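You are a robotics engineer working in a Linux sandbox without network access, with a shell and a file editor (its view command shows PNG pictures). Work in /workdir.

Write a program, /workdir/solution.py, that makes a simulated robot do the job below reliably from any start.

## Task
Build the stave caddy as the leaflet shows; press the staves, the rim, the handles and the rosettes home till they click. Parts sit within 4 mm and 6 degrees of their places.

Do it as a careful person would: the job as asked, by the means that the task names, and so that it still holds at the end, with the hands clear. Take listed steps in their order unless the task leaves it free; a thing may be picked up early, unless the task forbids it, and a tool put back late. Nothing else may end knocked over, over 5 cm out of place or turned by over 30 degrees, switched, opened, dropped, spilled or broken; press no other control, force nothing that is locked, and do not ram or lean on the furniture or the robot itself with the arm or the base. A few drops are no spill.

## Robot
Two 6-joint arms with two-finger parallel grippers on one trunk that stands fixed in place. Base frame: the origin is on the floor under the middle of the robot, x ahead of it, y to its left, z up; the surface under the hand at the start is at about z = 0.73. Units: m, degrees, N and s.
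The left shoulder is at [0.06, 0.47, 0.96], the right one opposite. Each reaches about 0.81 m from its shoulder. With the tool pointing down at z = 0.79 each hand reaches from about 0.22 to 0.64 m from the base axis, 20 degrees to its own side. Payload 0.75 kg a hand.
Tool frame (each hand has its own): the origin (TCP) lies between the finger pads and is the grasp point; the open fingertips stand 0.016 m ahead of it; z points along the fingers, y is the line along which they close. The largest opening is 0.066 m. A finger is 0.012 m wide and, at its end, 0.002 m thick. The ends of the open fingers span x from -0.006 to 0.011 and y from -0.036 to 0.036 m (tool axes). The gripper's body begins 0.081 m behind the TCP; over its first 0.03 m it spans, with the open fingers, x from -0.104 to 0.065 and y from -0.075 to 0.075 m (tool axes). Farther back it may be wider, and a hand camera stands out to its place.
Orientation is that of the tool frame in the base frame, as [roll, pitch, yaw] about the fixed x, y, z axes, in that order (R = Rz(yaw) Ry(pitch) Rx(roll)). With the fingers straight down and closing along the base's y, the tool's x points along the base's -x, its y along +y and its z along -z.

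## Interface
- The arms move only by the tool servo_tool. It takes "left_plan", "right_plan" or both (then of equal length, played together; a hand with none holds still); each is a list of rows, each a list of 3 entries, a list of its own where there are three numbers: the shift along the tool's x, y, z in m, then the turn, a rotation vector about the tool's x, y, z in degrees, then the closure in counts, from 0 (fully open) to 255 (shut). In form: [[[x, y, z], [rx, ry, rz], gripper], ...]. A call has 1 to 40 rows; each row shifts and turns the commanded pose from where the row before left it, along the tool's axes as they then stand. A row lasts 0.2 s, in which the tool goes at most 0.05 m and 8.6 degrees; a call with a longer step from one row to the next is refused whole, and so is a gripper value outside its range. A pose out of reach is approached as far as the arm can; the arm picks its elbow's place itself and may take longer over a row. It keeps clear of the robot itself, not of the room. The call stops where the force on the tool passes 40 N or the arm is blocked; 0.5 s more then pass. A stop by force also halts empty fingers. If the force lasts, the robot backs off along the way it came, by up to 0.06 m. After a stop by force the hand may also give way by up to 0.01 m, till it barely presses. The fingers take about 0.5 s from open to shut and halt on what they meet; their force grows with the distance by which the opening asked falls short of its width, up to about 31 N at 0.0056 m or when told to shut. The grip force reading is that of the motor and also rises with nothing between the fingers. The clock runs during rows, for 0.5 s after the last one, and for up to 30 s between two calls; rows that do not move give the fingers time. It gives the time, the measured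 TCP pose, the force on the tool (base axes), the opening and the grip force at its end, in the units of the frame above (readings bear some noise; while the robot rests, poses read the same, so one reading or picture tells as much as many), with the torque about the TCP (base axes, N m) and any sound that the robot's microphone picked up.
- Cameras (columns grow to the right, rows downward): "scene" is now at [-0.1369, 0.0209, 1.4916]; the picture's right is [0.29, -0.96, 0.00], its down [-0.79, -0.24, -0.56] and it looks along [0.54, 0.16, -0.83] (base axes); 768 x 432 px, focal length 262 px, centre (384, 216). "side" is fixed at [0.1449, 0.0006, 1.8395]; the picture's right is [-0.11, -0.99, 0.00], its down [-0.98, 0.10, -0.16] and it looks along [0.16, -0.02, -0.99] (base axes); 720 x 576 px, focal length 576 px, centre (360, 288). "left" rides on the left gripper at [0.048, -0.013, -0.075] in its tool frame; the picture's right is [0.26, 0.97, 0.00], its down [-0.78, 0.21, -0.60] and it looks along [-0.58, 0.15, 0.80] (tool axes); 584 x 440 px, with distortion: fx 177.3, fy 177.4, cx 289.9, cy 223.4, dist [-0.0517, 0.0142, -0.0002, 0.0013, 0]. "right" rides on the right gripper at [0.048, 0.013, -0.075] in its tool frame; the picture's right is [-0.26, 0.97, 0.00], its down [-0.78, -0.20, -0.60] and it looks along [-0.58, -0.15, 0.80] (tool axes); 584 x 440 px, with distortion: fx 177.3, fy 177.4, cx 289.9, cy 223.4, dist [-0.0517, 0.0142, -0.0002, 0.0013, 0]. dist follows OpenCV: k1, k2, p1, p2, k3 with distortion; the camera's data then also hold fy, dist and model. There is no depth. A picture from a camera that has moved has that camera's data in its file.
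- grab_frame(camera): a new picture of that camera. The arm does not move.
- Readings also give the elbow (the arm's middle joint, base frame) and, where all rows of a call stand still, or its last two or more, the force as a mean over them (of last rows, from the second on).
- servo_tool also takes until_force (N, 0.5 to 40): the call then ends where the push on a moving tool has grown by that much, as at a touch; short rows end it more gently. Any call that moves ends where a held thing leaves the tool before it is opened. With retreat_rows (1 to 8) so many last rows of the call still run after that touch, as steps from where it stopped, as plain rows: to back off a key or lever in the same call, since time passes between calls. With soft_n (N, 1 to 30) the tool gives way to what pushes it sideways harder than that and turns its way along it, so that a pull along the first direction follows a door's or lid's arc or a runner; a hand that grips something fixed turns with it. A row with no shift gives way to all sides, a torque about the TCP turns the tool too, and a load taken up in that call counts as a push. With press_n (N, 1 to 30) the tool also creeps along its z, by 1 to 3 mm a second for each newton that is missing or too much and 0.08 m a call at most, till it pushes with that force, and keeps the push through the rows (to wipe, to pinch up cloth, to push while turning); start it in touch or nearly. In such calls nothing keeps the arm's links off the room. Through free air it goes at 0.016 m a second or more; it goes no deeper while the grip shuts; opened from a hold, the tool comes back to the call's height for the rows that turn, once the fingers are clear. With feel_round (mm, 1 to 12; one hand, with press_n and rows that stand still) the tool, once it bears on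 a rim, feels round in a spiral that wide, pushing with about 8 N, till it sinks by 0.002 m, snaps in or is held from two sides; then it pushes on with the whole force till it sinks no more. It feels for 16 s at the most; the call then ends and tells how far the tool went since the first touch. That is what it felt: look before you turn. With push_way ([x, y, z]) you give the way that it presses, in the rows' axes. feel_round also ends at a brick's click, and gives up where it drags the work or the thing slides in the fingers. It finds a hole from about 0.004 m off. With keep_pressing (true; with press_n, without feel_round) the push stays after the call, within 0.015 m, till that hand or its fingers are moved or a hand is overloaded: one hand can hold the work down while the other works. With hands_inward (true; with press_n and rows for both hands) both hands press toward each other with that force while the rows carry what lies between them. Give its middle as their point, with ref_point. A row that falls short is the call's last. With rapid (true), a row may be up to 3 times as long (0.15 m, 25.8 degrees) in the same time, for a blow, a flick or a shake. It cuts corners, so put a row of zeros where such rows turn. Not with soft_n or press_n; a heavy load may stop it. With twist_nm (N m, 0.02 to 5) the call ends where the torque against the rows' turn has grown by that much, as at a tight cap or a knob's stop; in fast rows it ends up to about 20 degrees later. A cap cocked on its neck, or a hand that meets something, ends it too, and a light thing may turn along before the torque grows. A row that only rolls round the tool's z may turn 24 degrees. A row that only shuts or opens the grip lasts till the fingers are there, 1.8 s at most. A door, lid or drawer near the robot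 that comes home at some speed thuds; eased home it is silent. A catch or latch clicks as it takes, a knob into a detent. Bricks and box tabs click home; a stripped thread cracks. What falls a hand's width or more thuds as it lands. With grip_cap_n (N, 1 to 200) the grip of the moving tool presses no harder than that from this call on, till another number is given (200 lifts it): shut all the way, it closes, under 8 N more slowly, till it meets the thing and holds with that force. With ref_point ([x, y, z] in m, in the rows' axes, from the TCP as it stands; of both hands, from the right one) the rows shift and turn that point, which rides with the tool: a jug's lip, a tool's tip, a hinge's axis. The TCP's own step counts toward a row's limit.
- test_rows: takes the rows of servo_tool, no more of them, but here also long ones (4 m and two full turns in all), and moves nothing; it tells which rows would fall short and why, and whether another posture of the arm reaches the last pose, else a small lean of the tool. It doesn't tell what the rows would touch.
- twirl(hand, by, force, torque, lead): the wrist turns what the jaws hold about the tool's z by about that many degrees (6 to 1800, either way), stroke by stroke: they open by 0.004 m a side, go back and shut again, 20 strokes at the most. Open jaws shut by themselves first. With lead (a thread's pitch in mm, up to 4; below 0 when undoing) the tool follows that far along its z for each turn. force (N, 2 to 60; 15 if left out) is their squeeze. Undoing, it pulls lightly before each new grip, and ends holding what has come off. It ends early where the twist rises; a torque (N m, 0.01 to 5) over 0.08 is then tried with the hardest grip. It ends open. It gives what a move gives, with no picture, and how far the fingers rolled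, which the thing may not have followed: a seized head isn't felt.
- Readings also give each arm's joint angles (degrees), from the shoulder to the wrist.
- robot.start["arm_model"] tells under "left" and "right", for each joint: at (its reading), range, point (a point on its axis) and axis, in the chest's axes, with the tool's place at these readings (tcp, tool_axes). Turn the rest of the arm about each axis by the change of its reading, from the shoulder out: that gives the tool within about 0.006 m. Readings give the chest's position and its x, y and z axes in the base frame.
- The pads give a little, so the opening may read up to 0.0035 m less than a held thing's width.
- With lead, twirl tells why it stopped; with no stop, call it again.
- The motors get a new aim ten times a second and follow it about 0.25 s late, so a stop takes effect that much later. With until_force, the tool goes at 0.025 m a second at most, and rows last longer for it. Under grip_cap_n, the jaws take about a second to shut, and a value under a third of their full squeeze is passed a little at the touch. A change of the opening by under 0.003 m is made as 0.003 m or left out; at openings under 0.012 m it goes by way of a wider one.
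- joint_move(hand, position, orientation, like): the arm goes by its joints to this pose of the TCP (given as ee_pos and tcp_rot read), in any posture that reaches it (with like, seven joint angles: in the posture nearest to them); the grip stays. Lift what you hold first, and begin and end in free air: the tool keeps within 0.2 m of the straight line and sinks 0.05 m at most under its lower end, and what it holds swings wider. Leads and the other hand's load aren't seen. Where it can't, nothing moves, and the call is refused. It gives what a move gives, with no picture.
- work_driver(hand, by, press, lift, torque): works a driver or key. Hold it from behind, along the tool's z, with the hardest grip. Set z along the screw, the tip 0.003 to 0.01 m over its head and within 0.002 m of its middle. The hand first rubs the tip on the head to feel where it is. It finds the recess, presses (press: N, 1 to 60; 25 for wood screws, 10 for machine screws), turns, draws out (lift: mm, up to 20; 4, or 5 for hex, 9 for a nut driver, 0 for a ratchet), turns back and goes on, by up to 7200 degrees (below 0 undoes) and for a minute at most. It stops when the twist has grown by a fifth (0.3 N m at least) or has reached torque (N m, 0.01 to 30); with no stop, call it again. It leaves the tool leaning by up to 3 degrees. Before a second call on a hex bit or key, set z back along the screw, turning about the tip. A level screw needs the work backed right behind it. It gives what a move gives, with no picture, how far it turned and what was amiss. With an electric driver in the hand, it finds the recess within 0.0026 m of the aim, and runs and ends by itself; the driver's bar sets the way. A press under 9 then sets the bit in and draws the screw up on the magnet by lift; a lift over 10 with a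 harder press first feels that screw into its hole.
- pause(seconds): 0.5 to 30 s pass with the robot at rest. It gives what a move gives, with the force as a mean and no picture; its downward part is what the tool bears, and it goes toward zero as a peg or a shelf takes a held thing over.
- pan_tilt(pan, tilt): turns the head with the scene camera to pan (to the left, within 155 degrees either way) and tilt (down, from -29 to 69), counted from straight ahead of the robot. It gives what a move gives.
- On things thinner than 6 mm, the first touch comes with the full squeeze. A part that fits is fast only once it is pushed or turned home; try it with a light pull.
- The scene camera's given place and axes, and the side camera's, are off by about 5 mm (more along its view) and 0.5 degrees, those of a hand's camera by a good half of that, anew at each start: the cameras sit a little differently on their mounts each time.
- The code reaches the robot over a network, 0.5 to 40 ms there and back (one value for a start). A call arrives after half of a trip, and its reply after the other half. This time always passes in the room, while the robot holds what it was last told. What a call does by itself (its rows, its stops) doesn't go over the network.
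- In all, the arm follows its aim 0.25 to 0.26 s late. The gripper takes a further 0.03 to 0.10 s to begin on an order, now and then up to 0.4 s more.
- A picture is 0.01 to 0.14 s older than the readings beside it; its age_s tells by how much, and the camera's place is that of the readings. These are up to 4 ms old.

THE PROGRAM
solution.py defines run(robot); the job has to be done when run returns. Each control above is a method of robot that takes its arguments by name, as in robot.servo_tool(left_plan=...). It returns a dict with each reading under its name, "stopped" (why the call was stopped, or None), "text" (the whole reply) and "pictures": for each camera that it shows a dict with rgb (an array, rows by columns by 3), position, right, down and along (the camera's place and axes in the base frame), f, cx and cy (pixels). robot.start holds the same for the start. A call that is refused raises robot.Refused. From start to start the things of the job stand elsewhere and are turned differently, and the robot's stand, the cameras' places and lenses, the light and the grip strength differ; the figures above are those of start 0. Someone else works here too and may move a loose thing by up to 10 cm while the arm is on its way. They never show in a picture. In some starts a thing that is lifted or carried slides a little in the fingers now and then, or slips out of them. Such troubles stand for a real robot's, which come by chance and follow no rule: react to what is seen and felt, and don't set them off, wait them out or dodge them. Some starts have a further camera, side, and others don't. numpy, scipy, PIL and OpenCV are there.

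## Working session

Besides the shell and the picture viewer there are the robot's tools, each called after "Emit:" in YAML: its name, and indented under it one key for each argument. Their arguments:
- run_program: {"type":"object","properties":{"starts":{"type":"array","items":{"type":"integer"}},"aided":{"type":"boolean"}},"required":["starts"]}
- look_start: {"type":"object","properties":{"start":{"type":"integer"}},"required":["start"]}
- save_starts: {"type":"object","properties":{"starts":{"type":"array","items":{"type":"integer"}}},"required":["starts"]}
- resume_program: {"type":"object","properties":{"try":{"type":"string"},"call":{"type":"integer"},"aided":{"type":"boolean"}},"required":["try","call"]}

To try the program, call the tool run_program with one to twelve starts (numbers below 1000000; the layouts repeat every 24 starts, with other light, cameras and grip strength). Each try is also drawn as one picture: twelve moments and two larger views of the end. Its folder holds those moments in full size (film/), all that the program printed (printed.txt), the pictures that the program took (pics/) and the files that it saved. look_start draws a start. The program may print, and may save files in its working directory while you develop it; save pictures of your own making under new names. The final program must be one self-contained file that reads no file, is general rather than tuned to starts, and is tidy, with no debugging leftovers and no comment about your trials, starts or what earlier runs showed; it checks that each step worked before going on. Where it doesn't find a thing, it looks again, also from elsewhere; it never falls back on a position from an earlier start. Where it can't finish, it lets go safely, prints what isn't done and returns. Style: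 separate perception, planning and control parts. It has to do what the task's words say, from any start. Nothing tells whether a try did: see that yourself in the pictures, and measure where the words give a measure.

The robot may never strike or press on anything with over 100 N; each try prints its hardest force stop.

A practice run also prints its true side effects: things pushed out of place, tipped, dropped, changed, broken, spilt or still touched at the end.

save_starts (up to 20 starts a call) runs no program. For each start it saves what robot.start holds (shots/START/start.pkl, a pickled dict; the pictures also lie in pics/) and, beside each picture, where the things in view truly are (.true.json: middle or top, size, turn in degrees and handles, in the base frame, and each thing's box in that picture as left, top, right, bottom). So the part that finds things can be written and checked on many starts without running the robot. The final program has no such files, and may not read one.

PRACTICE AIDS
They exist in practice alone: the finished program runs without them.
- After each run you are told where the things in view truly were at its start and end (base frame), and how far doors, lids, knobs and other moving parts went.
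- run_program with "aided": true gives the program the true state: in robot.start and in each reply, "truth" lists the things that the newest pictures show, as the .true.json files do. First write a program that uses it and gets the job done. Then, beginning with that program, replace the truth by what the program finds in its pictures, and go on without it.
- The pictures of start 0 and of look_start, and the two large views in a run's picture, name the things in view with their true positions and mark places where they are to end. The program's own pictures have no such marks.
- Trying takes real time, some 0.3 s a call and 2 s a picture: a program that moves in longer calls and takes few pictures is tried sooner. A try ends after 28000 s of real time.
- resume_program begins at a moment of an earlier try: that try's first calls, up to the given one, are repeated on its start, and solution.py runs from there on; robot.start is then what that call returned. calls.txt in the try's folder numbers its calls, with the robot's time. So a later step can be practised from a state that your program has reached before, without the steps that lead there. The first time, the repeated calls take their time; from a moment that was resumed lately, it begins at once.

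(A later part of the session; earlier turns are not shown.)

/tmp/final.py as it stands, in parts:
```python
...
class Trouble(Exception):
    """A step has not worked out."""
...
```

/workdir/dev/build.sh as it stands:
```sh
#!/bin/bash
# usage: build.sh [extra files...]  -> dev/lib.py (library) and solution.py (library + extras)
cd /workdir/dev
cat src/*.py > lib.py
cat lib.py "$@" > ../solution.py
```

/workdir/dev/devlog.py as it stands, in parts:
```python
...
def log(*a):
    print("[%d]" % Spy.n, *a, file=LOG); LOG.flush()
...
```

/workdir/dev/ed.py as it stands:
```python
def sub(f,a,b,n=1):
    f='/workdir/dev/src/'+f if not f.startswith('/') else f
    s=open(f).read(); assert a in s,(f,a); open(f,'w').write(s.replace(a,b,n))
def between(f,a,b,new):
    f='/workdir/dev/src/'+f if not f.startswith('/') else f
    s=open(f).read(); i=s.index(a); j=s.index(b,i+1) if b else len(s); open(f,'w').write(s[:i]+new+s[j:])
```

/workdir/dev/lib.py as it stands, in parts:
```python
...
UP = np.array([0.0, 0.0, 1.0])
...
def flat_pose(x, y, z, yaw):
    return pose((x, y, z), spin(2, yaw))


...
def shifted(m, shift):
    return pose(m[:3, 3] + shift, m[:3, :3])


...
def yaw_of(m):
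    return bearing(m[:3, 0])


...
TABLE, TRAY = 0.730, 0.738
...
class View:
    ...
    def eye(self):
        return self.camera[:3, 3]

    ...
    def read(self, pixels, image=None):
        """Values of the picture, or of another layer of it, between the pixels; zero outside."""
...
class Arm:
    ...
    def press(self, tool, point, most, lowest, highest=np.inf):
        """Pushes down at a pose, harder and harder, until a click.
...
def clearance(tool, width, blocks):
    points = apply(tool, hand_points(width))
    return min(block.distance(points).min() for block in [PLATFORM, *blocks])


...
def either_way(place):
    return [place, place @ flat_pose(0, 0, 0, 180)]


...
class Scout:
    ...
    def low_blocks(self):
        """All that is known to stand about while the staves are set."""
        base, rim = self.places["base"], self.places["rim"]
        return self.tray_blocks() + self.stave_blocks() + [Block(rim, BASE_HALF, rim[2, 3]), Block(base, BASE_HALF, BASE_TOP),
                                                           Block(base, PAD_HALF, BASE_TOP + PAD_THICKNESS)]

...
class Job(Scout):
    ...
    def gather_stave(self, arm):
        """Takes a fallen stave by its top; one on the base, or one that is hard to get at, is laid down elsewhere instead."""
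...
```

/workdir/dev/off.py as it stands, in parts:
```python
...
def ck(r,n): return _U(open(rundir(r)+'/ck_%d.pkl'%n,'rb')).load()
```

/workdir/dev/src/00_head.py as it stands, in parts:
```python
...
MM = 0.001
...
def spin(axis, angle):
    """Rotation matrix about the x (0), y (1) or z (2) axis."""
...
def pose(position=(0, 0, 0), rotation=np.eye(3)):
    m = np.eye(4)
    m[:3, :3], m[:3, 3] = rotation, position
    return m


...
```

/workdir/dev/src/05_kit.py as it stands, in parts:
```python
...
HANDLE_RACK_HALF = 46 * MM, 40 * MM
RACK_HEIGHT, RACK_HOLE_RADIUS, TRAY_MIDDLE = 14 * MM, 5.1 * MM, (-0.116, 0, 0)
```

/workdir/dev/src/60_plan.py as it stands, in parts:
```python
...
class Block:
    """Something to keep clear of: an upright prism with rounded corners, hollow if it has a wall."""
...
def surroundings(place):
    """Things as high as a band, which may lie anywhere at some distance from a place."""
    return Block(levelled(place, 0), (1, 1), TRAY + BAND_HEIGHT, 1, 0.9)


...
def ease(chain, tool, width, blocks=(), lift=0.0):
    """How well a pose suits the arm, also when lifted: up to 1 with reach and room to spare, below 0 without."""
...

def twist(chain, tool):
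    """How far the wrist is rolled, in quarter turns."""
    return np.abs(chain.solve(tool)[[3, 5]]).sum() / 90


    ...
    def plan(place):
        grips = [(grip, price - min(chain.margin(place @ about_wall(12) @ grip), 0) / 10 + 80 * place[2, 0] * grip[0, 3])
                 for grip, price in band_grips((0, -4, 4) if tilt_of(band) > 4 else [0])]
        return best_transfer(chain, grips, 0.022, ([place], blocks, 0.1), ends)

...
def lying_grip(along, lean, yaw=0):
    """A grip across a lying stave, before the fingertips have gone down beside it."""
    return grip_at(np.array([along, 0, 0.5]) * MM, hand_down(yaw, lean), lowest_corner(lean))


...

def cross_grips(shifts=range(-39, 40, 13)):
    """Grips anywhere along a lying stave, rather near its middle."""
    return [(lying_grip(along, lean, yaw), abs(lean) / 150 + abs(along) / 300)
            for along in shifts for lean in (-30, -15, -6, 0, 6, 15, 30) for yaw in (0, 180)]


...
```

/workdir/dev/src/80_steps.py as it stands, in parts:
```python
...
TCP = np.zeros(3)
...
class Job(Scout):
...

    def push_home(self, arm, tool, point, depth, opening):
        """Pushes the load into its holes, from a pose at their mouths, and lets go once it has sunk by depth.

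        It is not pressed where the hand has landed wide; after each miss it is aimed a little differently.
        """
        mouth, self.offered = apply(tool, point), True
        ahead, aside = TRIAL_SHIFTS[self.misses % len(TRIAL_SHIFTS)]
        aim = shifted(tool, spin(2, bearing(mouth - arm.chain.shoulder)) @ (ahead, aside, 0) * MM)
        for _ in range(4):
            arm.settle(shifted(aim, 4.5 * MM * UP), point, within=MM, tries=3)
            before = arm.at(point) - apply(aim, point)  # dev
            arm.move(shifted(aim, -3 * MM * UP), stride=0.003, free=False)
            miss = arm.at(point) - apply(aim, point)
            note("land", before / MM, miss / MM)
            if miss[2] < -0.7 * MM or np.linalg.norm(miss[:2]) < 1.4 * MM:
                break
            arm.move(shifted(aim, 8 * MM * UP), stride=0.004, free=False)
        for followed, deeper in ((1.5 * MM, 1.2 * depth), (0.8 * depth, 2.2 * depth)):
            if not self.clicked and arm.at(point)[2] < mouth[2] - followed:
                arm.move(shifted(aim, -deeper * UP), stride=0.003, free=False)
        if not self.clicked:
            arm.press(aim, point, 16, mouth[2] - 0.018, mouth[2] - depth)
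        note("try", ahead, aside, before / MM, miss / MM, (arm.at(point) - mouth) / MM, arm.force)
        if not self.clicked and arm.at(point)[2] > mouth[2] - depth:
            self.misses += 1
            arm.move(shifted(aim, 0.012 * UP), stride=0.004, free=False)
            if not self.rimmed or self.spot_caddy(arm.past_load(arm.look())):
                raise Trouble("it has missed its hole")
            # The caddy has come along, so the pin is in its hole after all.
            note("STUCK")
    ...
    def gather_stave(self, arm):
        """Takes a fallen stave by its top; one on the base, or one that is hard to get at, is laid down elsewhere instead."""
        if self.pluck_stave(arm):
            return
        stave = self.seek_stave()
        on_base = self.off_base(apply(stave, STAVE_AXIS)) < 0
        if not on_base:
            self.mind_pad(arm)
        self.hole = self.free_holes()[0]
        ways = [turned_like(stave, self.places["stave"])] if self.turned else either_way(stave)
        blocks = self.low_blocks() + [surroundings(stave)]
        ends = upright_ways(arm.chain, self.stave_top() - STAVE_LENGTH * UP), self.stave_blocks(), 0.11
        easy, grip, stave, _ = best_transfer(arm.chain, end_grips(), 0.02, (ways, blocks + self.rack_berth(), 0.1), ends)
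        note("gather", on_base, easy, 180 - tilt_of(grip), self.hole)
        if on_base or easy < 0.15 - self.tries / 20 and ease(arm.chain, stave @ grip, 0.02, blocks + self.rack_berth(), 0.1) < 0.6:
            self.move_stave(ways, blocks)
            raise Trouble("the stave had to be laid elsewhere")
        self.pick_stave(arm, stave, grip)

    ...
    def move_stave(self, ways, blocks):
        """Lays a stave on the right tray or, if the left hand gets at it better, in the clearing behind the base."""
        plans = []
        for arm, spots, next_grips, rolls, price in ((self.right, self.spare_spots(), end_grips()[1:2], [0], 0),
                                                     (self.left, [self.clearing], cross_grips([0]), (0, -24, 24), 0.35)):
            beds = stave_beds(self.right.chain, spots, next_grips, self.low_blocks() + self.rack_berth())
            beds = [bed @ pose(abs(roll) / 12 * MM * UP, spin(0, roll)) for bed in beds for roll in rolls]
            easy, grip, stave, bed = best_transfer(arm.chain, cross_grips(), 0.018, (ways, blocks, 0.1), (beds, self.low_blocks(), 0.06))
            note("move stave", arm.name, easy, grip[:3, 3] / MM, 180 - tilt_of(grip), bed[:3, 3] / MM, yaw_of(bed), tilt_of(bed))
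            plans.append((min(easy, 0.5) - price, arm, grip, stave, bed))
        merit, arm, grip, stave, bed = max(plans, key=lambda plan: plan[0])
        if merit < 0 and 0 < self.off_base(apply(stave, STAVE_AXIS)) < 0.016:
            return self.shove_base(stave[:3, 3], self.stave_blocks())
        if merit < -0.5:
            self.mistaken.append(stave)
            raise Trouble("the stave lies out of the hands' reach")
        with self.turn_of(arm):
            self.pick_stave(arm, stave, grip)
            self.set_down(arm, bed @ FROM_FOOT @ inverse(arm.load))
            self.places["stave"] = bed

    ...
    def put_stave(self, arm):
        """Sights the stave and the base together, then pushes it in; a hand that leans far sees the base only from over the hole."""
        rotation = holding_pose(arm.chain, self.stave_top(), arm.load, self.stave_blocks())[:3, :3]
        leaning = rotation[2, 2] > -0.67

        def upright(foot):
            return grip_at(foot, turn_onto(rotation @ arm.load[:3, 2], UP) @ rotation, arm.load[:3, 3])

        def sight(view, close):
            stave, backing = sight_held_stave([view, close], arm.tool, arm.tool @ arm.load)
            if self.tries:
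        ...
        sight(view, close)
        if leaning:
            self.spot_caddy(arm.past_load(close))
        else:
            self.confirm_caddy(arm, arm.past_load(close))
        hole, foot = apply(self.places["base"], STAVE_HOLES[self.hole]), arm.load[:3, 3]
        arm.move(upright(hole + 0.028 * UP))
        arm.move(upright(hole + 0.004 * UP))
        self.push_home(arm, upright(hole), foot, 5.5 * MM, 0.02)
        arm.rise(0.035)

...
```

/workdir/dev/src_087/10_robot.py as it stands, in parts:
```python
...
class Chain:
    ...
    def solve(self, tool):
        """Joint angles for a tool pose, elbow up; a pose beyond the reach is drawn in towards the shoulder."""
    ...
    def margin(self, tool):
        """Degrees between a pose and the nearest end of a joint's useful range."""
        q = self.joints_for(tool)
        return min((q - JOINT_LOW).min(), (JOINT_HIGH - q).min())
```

View /workdir/v/a.png

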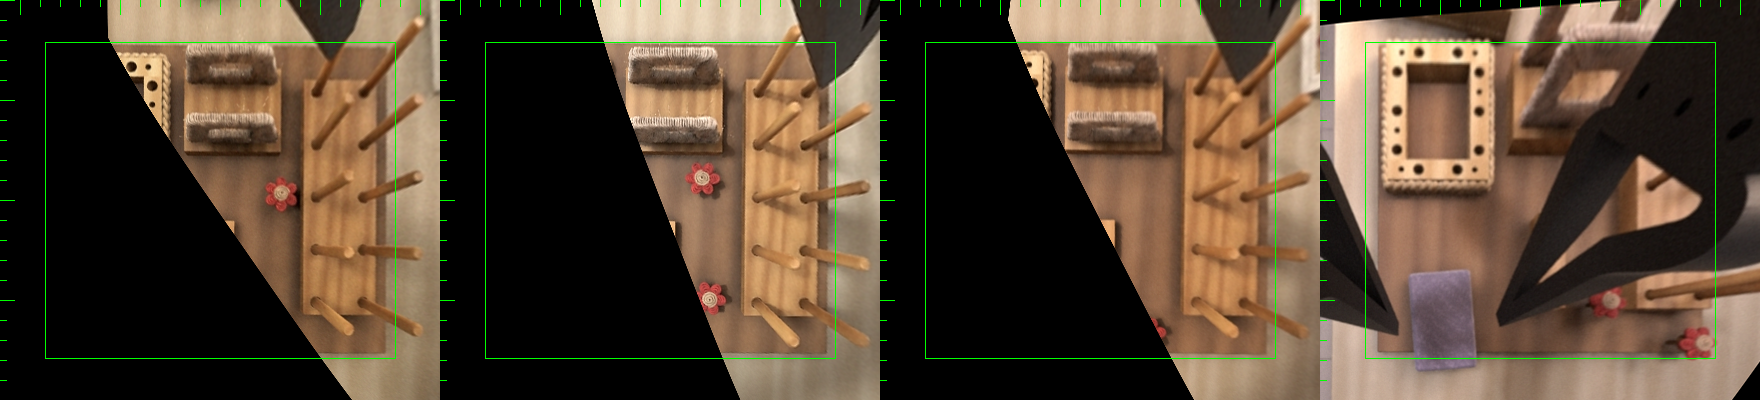

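```bash
cd /workdir/dev; cp -r src src_095; cat > /tmp/e.py <<'EOF'
from ed import *
sub("80_steps.py", '''    def push_home(self, arm, tool, point, depth, opening):
        """Pushes the load into its holes, from a pose at their mouths, and lets go once it has sunk by depth.

        It is not pressed where the hand has landed wide; after each miss it is aimed a little differently.
        """
''', '''    def push_home(self, arm, tool, point, depth, opening, firmly=True):
        """Pushes the load into its holes, from a pose at their mouths, and lets go once it has sunk by depth.

        It is not pressed where the hand has landed wide; after each miss it is aimed a little differently.
        """
''')
sub("80_steps.py", '''        for followed, deeper in ((1.5 * MM, 1.2 * depth), (0.8 * depth, 2.2 * depth)):''',
 '''        for followed, deeper in (((1.5 if firmly else 0.3) * MM, 1.2 * depth), (0.8 * depth, 2.2 * depth)):''')
sub("80_steps.py", '''        if not self.clicked:
            arm.press(aim, point, 16,''', '''        if firmly and not self.clicked:
            arm.press(aim, point, 16,''')
sub("80_steps.py", '''foot, 5.5 * MM, 0.02)''', '''foot, 5.5 * MM, 0.02, firmly=not leaning)''')
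sub("80_steps.py", '''        """Sights the stave and the base together, then pushes it in; a hand that leans far sees the base only from over the hole."""
''', '''        """Sights the stave and the base together, then pushes it in.

        A hand that leans far sees the base only from over the hole, and a firm push would swing the stave in its fingers.
        """
''')
sub("80_steps.py", '''        blocks = self.low_blocks() + [surroundings(stave)]
''', '''        tray_edge = Block(self.places["rack"] @ pose(TRAY_MIDDLE), TRAY_HALF, stave[2, 3], wall=0.012)
        blocks = self.low_blocks() + [surroundings(stave), tray_edge]
''')
sub("05_kit.py", '''RACK_HEIGHT, RACK_HOLE_RADIUS, TRAY_MIDDLE = 14 * MM, 5.1 * MM, (-0.116, 0, 0)''', '''RACK_HEIGHT, RACK_HOLE_RADIUS = 14 * MM, 5.1 * MM
TRAY_MIDDLE, TRAY_HALF = (-0.116, 0, 0), (0.164, 0.154)''')
sub("60_plan.py", '''def cross_grips(shifts=range(-39, 40, 13)):
    """Grips anywhere along a lying stave, rather near its middle."""
    return [(lying_grip(along, lean, yaw), abs(lean) / 150 + abs(along) / 300)
            for along in shifts for lean in (-30, -15, -6, 0, 6, 15, 30) for yaw in (0, 180)]''', '''def cross_grips(shifts=range(-39, 40, 13), rolls=(0, -12, 12)):
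    """Grips anywhere along a lying stave, rather near its middle and from straight above."""
    return [(pose(TCP, spin(0, roll)) @ lying_grip(along, lean, yaw), abs(lean) / 150 + abs(along) / 300 + abs(roll) / 40)
            for along in shifts for lean in (-30, -15, -6, 0, 6, 15, 30) for yaw in (0, 180) for roll in rolls]''')
sub("80_steps.py", "cross_grips([0]), (0, -24, 24)", "cross_grips([0], [0]), (0, -24, 24)")
EOF
./py /tmp/e.py; grep -n "^def pose" -A6 src/00_head.py
```

```text
55:def pose(position=(0, 0, 0), rotation=np.eye(3)):
56-    m = np.eye(4)
57-    m[:3, :3], m[:3, 3] = rotation, position
58-    return m
59-
60-
61-def flat_pose(x, y, z, yaw):
```

```bash
cd /workdir/dev; sed -i 's/pose(TCP, spin(0, roll))/pose(rotation=spin(0, roll))/' src/60_plan.py; ./build.sh; grep -h "checkpoint seek" ../runs/095_start158/log.txt ../runs/095_start227/log.txt | tr '\n' ' '; grep -h "lying?" ../runs/095_start158/log.txt | sed -n 3p;  grep -h "lying?" ../runs/095_start227/log.txt | tail -1; cat > /tmp/q.py <<'EOF'
from off import *
import lib
lib.note=lambda *w: print("    ",*[round(float(x),2) if isinstance(x,(float,np.floating)) else x for x in w])
Job.turn_of=lambda self,arm: contextlib.nullcontext()
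def pick(self,arm,st,g): arm.load=np.eye(4); print("PICK",arm.name,(st@g)[:3,3]/MM,(st@g)[:3,2], clearance(st@g,0.018,[])/MM)
Job.pick_stave=pick; Job.set_down=lambda *a: None; Job.pluck_stave=lambda *a: False; Job.mind_pad=lambda *a: None; Job.shove_base=lambda *a: print("SHOVE")
import re
for s,after,st in ((158,300,flat_pose(0.23,-0.397,0.743,89)),(227,190,flat_pose(0.2454,-0.1082,0.738,149)),(227,600,flat_pose(0.222,-0.12,0.735,178)),(227,345,flat_pose(0.246,-0.075,0.735,168))):
    d='/workdir/runs/095_start%d'%s
    n=[int(n) for n in re.findall(r'\[(\d+)\] checkpoint seek', open(d+'/log.txt').read()) if int(n)>after][0]
    job=ck(d,n); Job.seek_stave=lambda self: st
    t=time.time()
    try: job.gather_stave(job.right)
    except Trouble as e: print(s,e, time.time()-t)
EOF
./py /tmp/q.py
```

```text
[216] checkpoint seek [275] checkpoint seek [308] checkpoint seek [347] checkpoint seek [384] checkpoint seek [421] checkpoint seek [452] checkpoint seek [559] checkpoint seek [596] checkpoint seek [633] checkpoint seek [670] checkpoint seek [707] checkpoint seek [744] checkpoint seek [148] checkpoint seek [199] checkpoint seek [238] checkpoint seek [278] checkpoint seek [318] checkpoint seek [360] checkpoint seek [391] checkpoint seek [428] checkpoint seek [459] checkpoint seek [550] checkpoint seek [579] checkpoint seek [674] checkpoint seek [326] lying? [ 238.2  -393.96  744.19] 0.471 [ 238.2  -393.92  742.69] 90.126 0.329 0.489 4
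[686] lying? [ 224.95 -118.8   735.72] 0.268 [ 223.2  -118.68  735.22] -3.301 1.218 0.277 3
     gather False -3.37 39.0 2
     move stave right -0.37 [ 0.    3.56 16.73] 12.0 [ 300.31 -395.26  743.33] -90.0 0.0
     move stave left -0.55 [ 0.   0.  17.1] 0.0 [454.   -20.91 736.5 ] 15.0 24.0
PICK right [ 233.55 -397.06  759.73] [-0.21  0.   -0.98] 9.549656443318288
158 the stave had to be laid elsewhere 25.35635542869568
     gather False -0.66 39.0 0
     move stave right 0.81 [21.77  0.   17.64] 6.0 [ 241.57 -372.79  741.48] -45.0 0.0
     move stave left 0.17 [-17.23  -3.67  17.25] 13.4 [454.   -20.23 736.5 ] -165.0 24.0
PICK right [ 264.06 -119.41  755.64] [-0.09  0.05 -0.99] 11.000493659909848
227 the stave had to be laid elsewhere 22.145592212677002
     gather False 0.53 35.0 0
PICK right [ 264.58 -121.49  752.54] [-0.57  0.02 -0.82] 66.15887155965473
     gather False -0.33 35.0 0
     move stave right -0.07 [-35.9    3.72  17.49] 32.1 [ 241.57 -372.79  741.48] -45.0 0.0
     move stave left -0.1 [-27.5    0.    18.09] 15.0 [454.   -20.23 736.5 ] 75.0 24.0
SHOVE
227 the stave had to be laid elsewhere 20.801565885543823
```

```bash
cd /workdir/dev; cat src/10_robot.py | sed -n 1,80p; grep -A2 "^\[329\]" ../runs/095_start158/log.txt | head -5| cut -c1-400; cat > /tmp/q2.py <<'EOF'
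from off import *
job=ck('095_start158',308); ch=job.right.chain
st=flat_pose(0.236,-0.395,0.743,89)
for g,p in cross_grips([0]):
  for w in either_way(st)[:1]:
    T=w@g
    print(T[:3,2], round(yaw_of(T)), "m %.1f %.1f"%(ch.margin(T), ch.margin(shifted(T,0.1*UP))), "clear %.1f"%(clearance(T,0.018,job.low_blocks())/MM), ch.solve(shifted(T,0.115*UP)))
EOF
./py /tmp/q2.py | sed -n 7,36p
```

```text
# ======================================================================================
# Kinematics
# ======================================================================================

UPPER_ARM, FOREARM, HAND = np.array([0.06, 0.0, 0.3]), 0.3, 0.1995
FLANGE = np.array([[0.0, 0.0, 1.0], [0.0, 1.0, 0.0], [-1.0, 0.0, 0.0]])
JOINT_LOW = np.array([-150.0, -60.0, 30.0, -80.0, 8.0, -168.0])
JOINT_HIGH = np.array([150.0, 67.0, 160.0, 80.0, 120.0, 168.0])


class Chain:
    """One arm's links, with the offsets of its joints and the mount of its camera."""

    def __init__(self, name):
        self.side = 1.0 if name == "right" else -1.0
        self.shoulder = np.array([0.06, -0.47 * self.side, 0.96])
        place = np.array([0.0483, 0.0128 * self.side, -0.0742])
        along = unit([-0.5768, -0.1528 * self.side, 0.8025])
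        right = unit(np.cross(UP, along)) * -1.0
        self.nominal_mount = pose(place, np.column_stack([right, np.cross(along, right), along]))
        self.offsets = np.zeros(6)
        self.mount_error = np.zeros(6)

    def mount(self, error=None):
        """The camera's pose in the tool frame."""
        error = self.mount_error if error is None else error
        nominal = self.nominal_mount
        return pose(nominal[:3, 3] + error[:3] * MM, nominal[:3, :3] @ from_rotvec(error[3:]))

    def links(self, q):
        """Tool pose, and a point and the direction of each joint's axis."""
        s = self.side
        waist = spin(2, s * q[0])
        elbow = self.shoulder + waist @ spin(1, q[1]) @ UPPER_ARM
        fore = waist @ spin(1, q[1] + q[2] - 90)
        wrist = elbow + FOREARM * fore[:, 0]
        rolled = fore @ spin(0, s * q[3])
        hand = rolled @ spin(1, q[4]) @ spin(0, s * q[5])
        points = np.array([self.shoulder, self.shoulder, elbow, elbow, wrist, wrist])
        axes = np.array([s * UP, waist[:, 1], waist[:, 1], s * fore[:, 0], rolled[:, 1], s * hand[:, 0]])
        return pose(wrist + HAND * hand[:, 0], hand @ FLANGE), points, axes

    def forward(self, q):
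        return self.links(q)[0]

    def levers(self, q, point):
        """Speed of a point that rides with the tool, per radian of each joint (6 x 3)."""
        _, points, axes = self.links(q)
        return np.cross(axes, point - points)

    def solve(self, tool):
        """Joint angles for a tool pose, elbow up; a pose beyond the reach is drawn in towards the shoulder."""
        s = self.side
        w = tool[:3, 3] - HAND * tool[:3, 2] - self.shoulder
        upper = np.linalg.norm(UPPER_ARM)
        crank = np.degrees(np.arctan2(UPPER_ARM[0], UPPER_ARM[2]))
        span = np.clip(np.linalg.norm(w), 0.05, upper + FOREARM - 3 * MM)
        lift = np.degrees(np.arccos((upper ** 2 + span ** 2 - FOREARM ** 2) / (2 * upper * span)))
        bend = np.degrees(np.arccos((span ** 2 - upper ** 2 - FOREARM ** 2) / (2 * upper * FOREARM)))
        q1 = np.degrees(np.arctan2(np.hypot(w[0], w[1]), w[2])) - lift - crank
        q2 = bend + crank
        m = (spin(2, bearing(w)) @ spin(1, q1 + q2 - 90)).T @ tool[:3, :3] @ FLANGE.T
        wrist = np.degrees([s * np.arctan2(m[1, 0], -m[2, 0]), np.arccos(np.clip(m[0, 0], -1, 1)),
                            s * np.arctan2(m[0, 1], m[0, 2])])
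        return np.array([s * bearing(w), q1, q2, *wrist])

    def true_pose(self, q):
        """Where the tool truly is when the motors read q."""
        return self.forward(q + self.offsets)

    def joints_for(self, tool):
        """What the motors read when the tool truly is at this pose."""
        return self.solve(tool) - self.offsets

    def margin(self, tool):
        """Degrees between a pose and the nearest end of a joint's useful range."""
        q = self.joints_for(tool)
        return min((q - JOINT_LOW).min(), (JOINT_HIGH - q).min())

[329]    >> right hand out of reach, approached as far as the arm can: row 20 (row 20: the arm would meet the robot's body; short by 0.008 m and 0.0 degrees)
[329] TROUBLE the right arm was stopped: out of reach
[332] checkpoint trouble
[335] checkpoint trouble
[-0.   -0.26 -0.97] -91 m 10.3 14.3 clear -13.4 [ 35.28 -13.11 144.15 -14.13  58.75 -45.33]
[ 0.2  -0.26 -0.94] -94 m 3.7 7.7 clear -31.0 [ 43.42 -19.08 150.62 -23.96  53.25 -28.72]
[-0.21 -0.26 -0.94] -88 m 17.9 21.0 clear 0.2 [ 29.4   -5.69 137.57  -7.64  66.15 -56.98]
[ 0.    0.26 -0.97] 89 m 2.4 7.0 clear -13.4 [  8.08 -21.33 151.24  19.68  49.38  86.29]
[ 0.21  0.26 -0.94] 92 m -46.6 -0.8 clear -31.0 [ 11.05 -31.05 158.83  19.59  39.04  86.6 ]
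[-0.2   0.26 -0.94] 86 m 11.1 14.6 clear 0.2 [  6.28 -11.64 143.9   19.18  59.19  87.32]
[-0.   -0.1  -0.99] -91 m 6.7 11.4 clear -6.9 [ 27.46 -17.58 146.9   -6.54  53.73 -57.52]
[ 0.2  -0.11 -0.97] -92 m -0.8 4.2 clear -24.6 [ 35.12 -25.2  153.92 -16.58  46.31 -42.27]
[-0.21 -0.1  -0.97] -90 m 14.9 18.6 clear 6.6 [ 22.33  -9.   139.89  -0.91  62.49 -66.79]
[ 0.    0.1  -0.99] 89 m 4.0 9.0 clear -6.9 [ 18.38 -20.45 149.26   7.46  49.44 104.61]
[ 0.21  0.1  -0.97] 90 m -95.6 1.4 clear -24.6 [ 24.34 -29.48 156.68   0.54  39.41 114.33]
[-0.2   0.11 -0.97] 88 m 12.6 16.5 clear 6.6 [ 14.63 -11.04 141.99  10.46  59.44 100.11]
[ 0.  0. -1.] -91 m 5.2 10.1 clear -3.9 [ 23.08 -19.22 148.13   0.    51.09 -65.92]
[ 0.21 -0.   -0.98] -91 m -9.6 2.7 clear -21.6 [ 30.06 -27.59 155.38  -9.18  42.26 -52.68]
[-0.21  0.   -0.98] -91 m 13.7 17.5 clear 9.5 [ 18.56 -10.18 140.97   4.58  60.61 -73.09]
[ 0.  0. -1.] 89 m 5.2 10.1 clear -3.9 [ 23.08 -19.22 148.13   0.    51.09 114.08]
[ 0.21 -0.   -0.98] 89 m -9.6 2.7 clear -21.6 [ 30.06 -27.59 155.38  -9.18  42.26 127.32]
[-0.21  0.   -0.98] 89 m 13.7 17.5 clear 9.5 [ 18.56 -10.18 140.97   4.58  60.61 106.91]
[ 0.    0.1  -0.99] -91 m 4.0 9.0 clear -6.9 [ 18.38 -20.45 149.26   7.46  49.44 -75.39]
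[ 0.21  0.1  -0.97] -90 m -95.6 1.4 clear -24.6 [ 24.34 -29.48 156.68   0.54  39.41 -65.67]
[-0.2   0.11 -0.97] -92 m 12.6 16.5 clear 6.6 [ 14.63 -11.04 141.99  10.46  59.44 -79.89]
[-0.   -0.1  -0.99] 89 m 6.7 11.4 clear -6.9 [ 27.46 -17.58 146.9   -6.54  53.73 122.48]
[ 0.2  -0.11 -0.97] 88 m -0.8 4.2 clear -24.6 [ 35.12 -25.2  153.92 -16.58  46.31 137.73]
[-0.21 -0.1  -0.97] 90 m 14.9 18.6 clear 6.6 [ 22.33  -9.   139.89  -0.91  62.49 113.21]
[ 0.    0.26 -0.97] -91 m 2.4 7.0 clear -13.4 [  8.08 -21.33 151.24  19.68  49.38 -93.71]
[ 0.21  0.26 -0.94] -88 m -46.6 -0.8 clear -31.0 [ 11.05 -31.05 158.83  19.59  39.04 -93.4 ]
[-0.2   0.26 -0.94] -94 m 11.1 14.6 clear 0.2 [  6.28 -11.64 143.9   19.18  59.19 -92.68]
[-0.   -0.26 -0.97] 89 m 10.3 14.3 clear -13.4 [ 35.28 -13.11 144.15 -14.13  58.75 134.67]
[ 0.2  -0.26 -0.94] 86 m -4.0 7.7 clear -31.0 [ 43.42 -19.08 150.62 -23.96  53.25 151.28]
[-0.21 -0.26 -0.94] 92 m 17.9 21.0 clear 0.2 [ 29.4   -5.69 137.57  -7.64  66.15 123.02]
```

```bash
cd /workdir/dev; cat > /tmp/e.py <<'EOF'
from ed import *
sub("80_steps.py", '''        tray_edge = Block(self.places["rack"] @ pose(TRAY_MIDDLE), TRAY_HALF, stave[2, 3], wall=0.012)
        blocks = self.low_blocks() + [surroundings(stave), tray_edge]
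''', '''        tray = Block(self.places["rack"] @ pose(TRAY_MIDDLE), TRAY_HALF, min(stave[2, 3], TRAY - MM))
        blocks = self.low_blocks() + [surroundings(stave), tray]
''')
between("60_plan.py", '''    plans = []
    for grip, price in grips:
        chosen''', '''

def twist''', '''    def choose(grip, places, blocks, lift):
        return max(((ease(chain, place @ grip, width, blocks, lift) - 0.05 * twist(chain, place @ grip), place) for place in places),
                   key=lambda choice: choice[0])

    best = (-np.inf,)
    for grip, price in grips:
        first, start = choose(grip, *starts)
        if 0.9 * first + 0.1 - price > best[0]:
            last, end = choose(grip, *ends)
            best = max(best, (0.8 * min(first, last) + 0.1 * (first + last) - price, grip, start, end), key=lambda plan: plan[0])
    return best
''')
EOF
./py /tmp/e.py; ./build.sh; ./py /tmp/q.py; sed -n 60,84p src/60_plan.py
```

```text
     gather False -3.37 39.0 2
     move stave right 0.41 [ 0.    3.56 16.73] 12.0 [ 300.31 -395.26  743.33] -90.0 0.0
     move stave left -0.55 [ 0.   0.  17.1] 0.0 [454.   -20.91 736.5 ] 15.0 24.0
PICK right [ 233.55 -397.06  759.73] [-0.21  0.   -0.98] 9.549656443318288
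158 the stave had to be laid elsewhere 5.563710451126099
     gather False -0.66 39.0 0
     move stave right 0.81 [21.77  0.   17.64] 6.0 [ 241.57 -372.79  741.48] -45.0 0.0
     move stave left 0.17 [-17.23  -3.67  17.25] 13.4 [454.   -20.23 736.5 ] -165.0 24.0
PICK right [ 264.06 -119.41  755.64] [-0.09  0.05 -0.99] 11.000493659909848
227 the stave had to be laid elsewhere 4.33838152885437
     gather False 0.53 35.0 0
PICK right [ 264.58 -121.49  752.54] [-0.57  0.02 -0.82] 66.15887155965473
     gather False -0.33 35.0 0
     move stave right -0.07 [-35.9    3.72  17.49] 32.1 [ 241.57 -372.79  741.48] -45.0 0.0
     move stave left -0.1 [-27.5    0.    18.09] 15.0 [454.   -20.23 736.5 ] 75.0 24.0
SHOVE
227 the stave had to be laid elsewhere 4.388885021209717


def ease(chain, tool, width, blocks=(), lift=0.0):
    """How well a pose suits the arm, also when lifted: up to 1 with reach and room to spare, below 0 without."""
    reach = min(chain.margin(tool), chain.margin(shifted(tool, lift * UP)), 10) / 10
    if reach < -1:
        return reach - 10
    room = min(clearance(tool, width, blocks) / (6 * MM), 1)
    return 0.8 * min(reach, room) + 0.1 * (reach + room)


def best_transfer(chain, grips, width, starts, ends):
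    """The easiest way to take a part from one place to another.

    grips are tool poses in the part's frame, each with a price. starts and ends each hold the part's
    poses that are as good as one another, the blocks there and the lift needed.
    Returns the ease, the grip and the part's poses at the start and at the end.
    """
    def choose(grip, places, blocks, lift):
        return max(((ease(chain, place @ grip, width, blocks, lift) - 0.05 * twist(chain, place @ grip), place) for place in places),
                   key=lambda choice: choice[0])

    best = (-np.inf,)
    for grip, price in grips:
        first, start = choose(grip, *starts)
```

```bash
cd /workdir/dev; cat > e32.py <<'EOF'
_tr = Trouble.__init__; LOST = [0]
def _trouble2(self, *a):
    _tr(self, *a); LOST[0] += "to be seen" in a[0] and "fingers" not in a[0]
    if LOST[0] > 3: raise SystemError
Trouble.__init__ = _trouble2
EOF
python final.py /tmp/final.py; ./build.sh devlog.py e32.py e30.py
```

```text
undefined: []
unused global _
3208 lines
```

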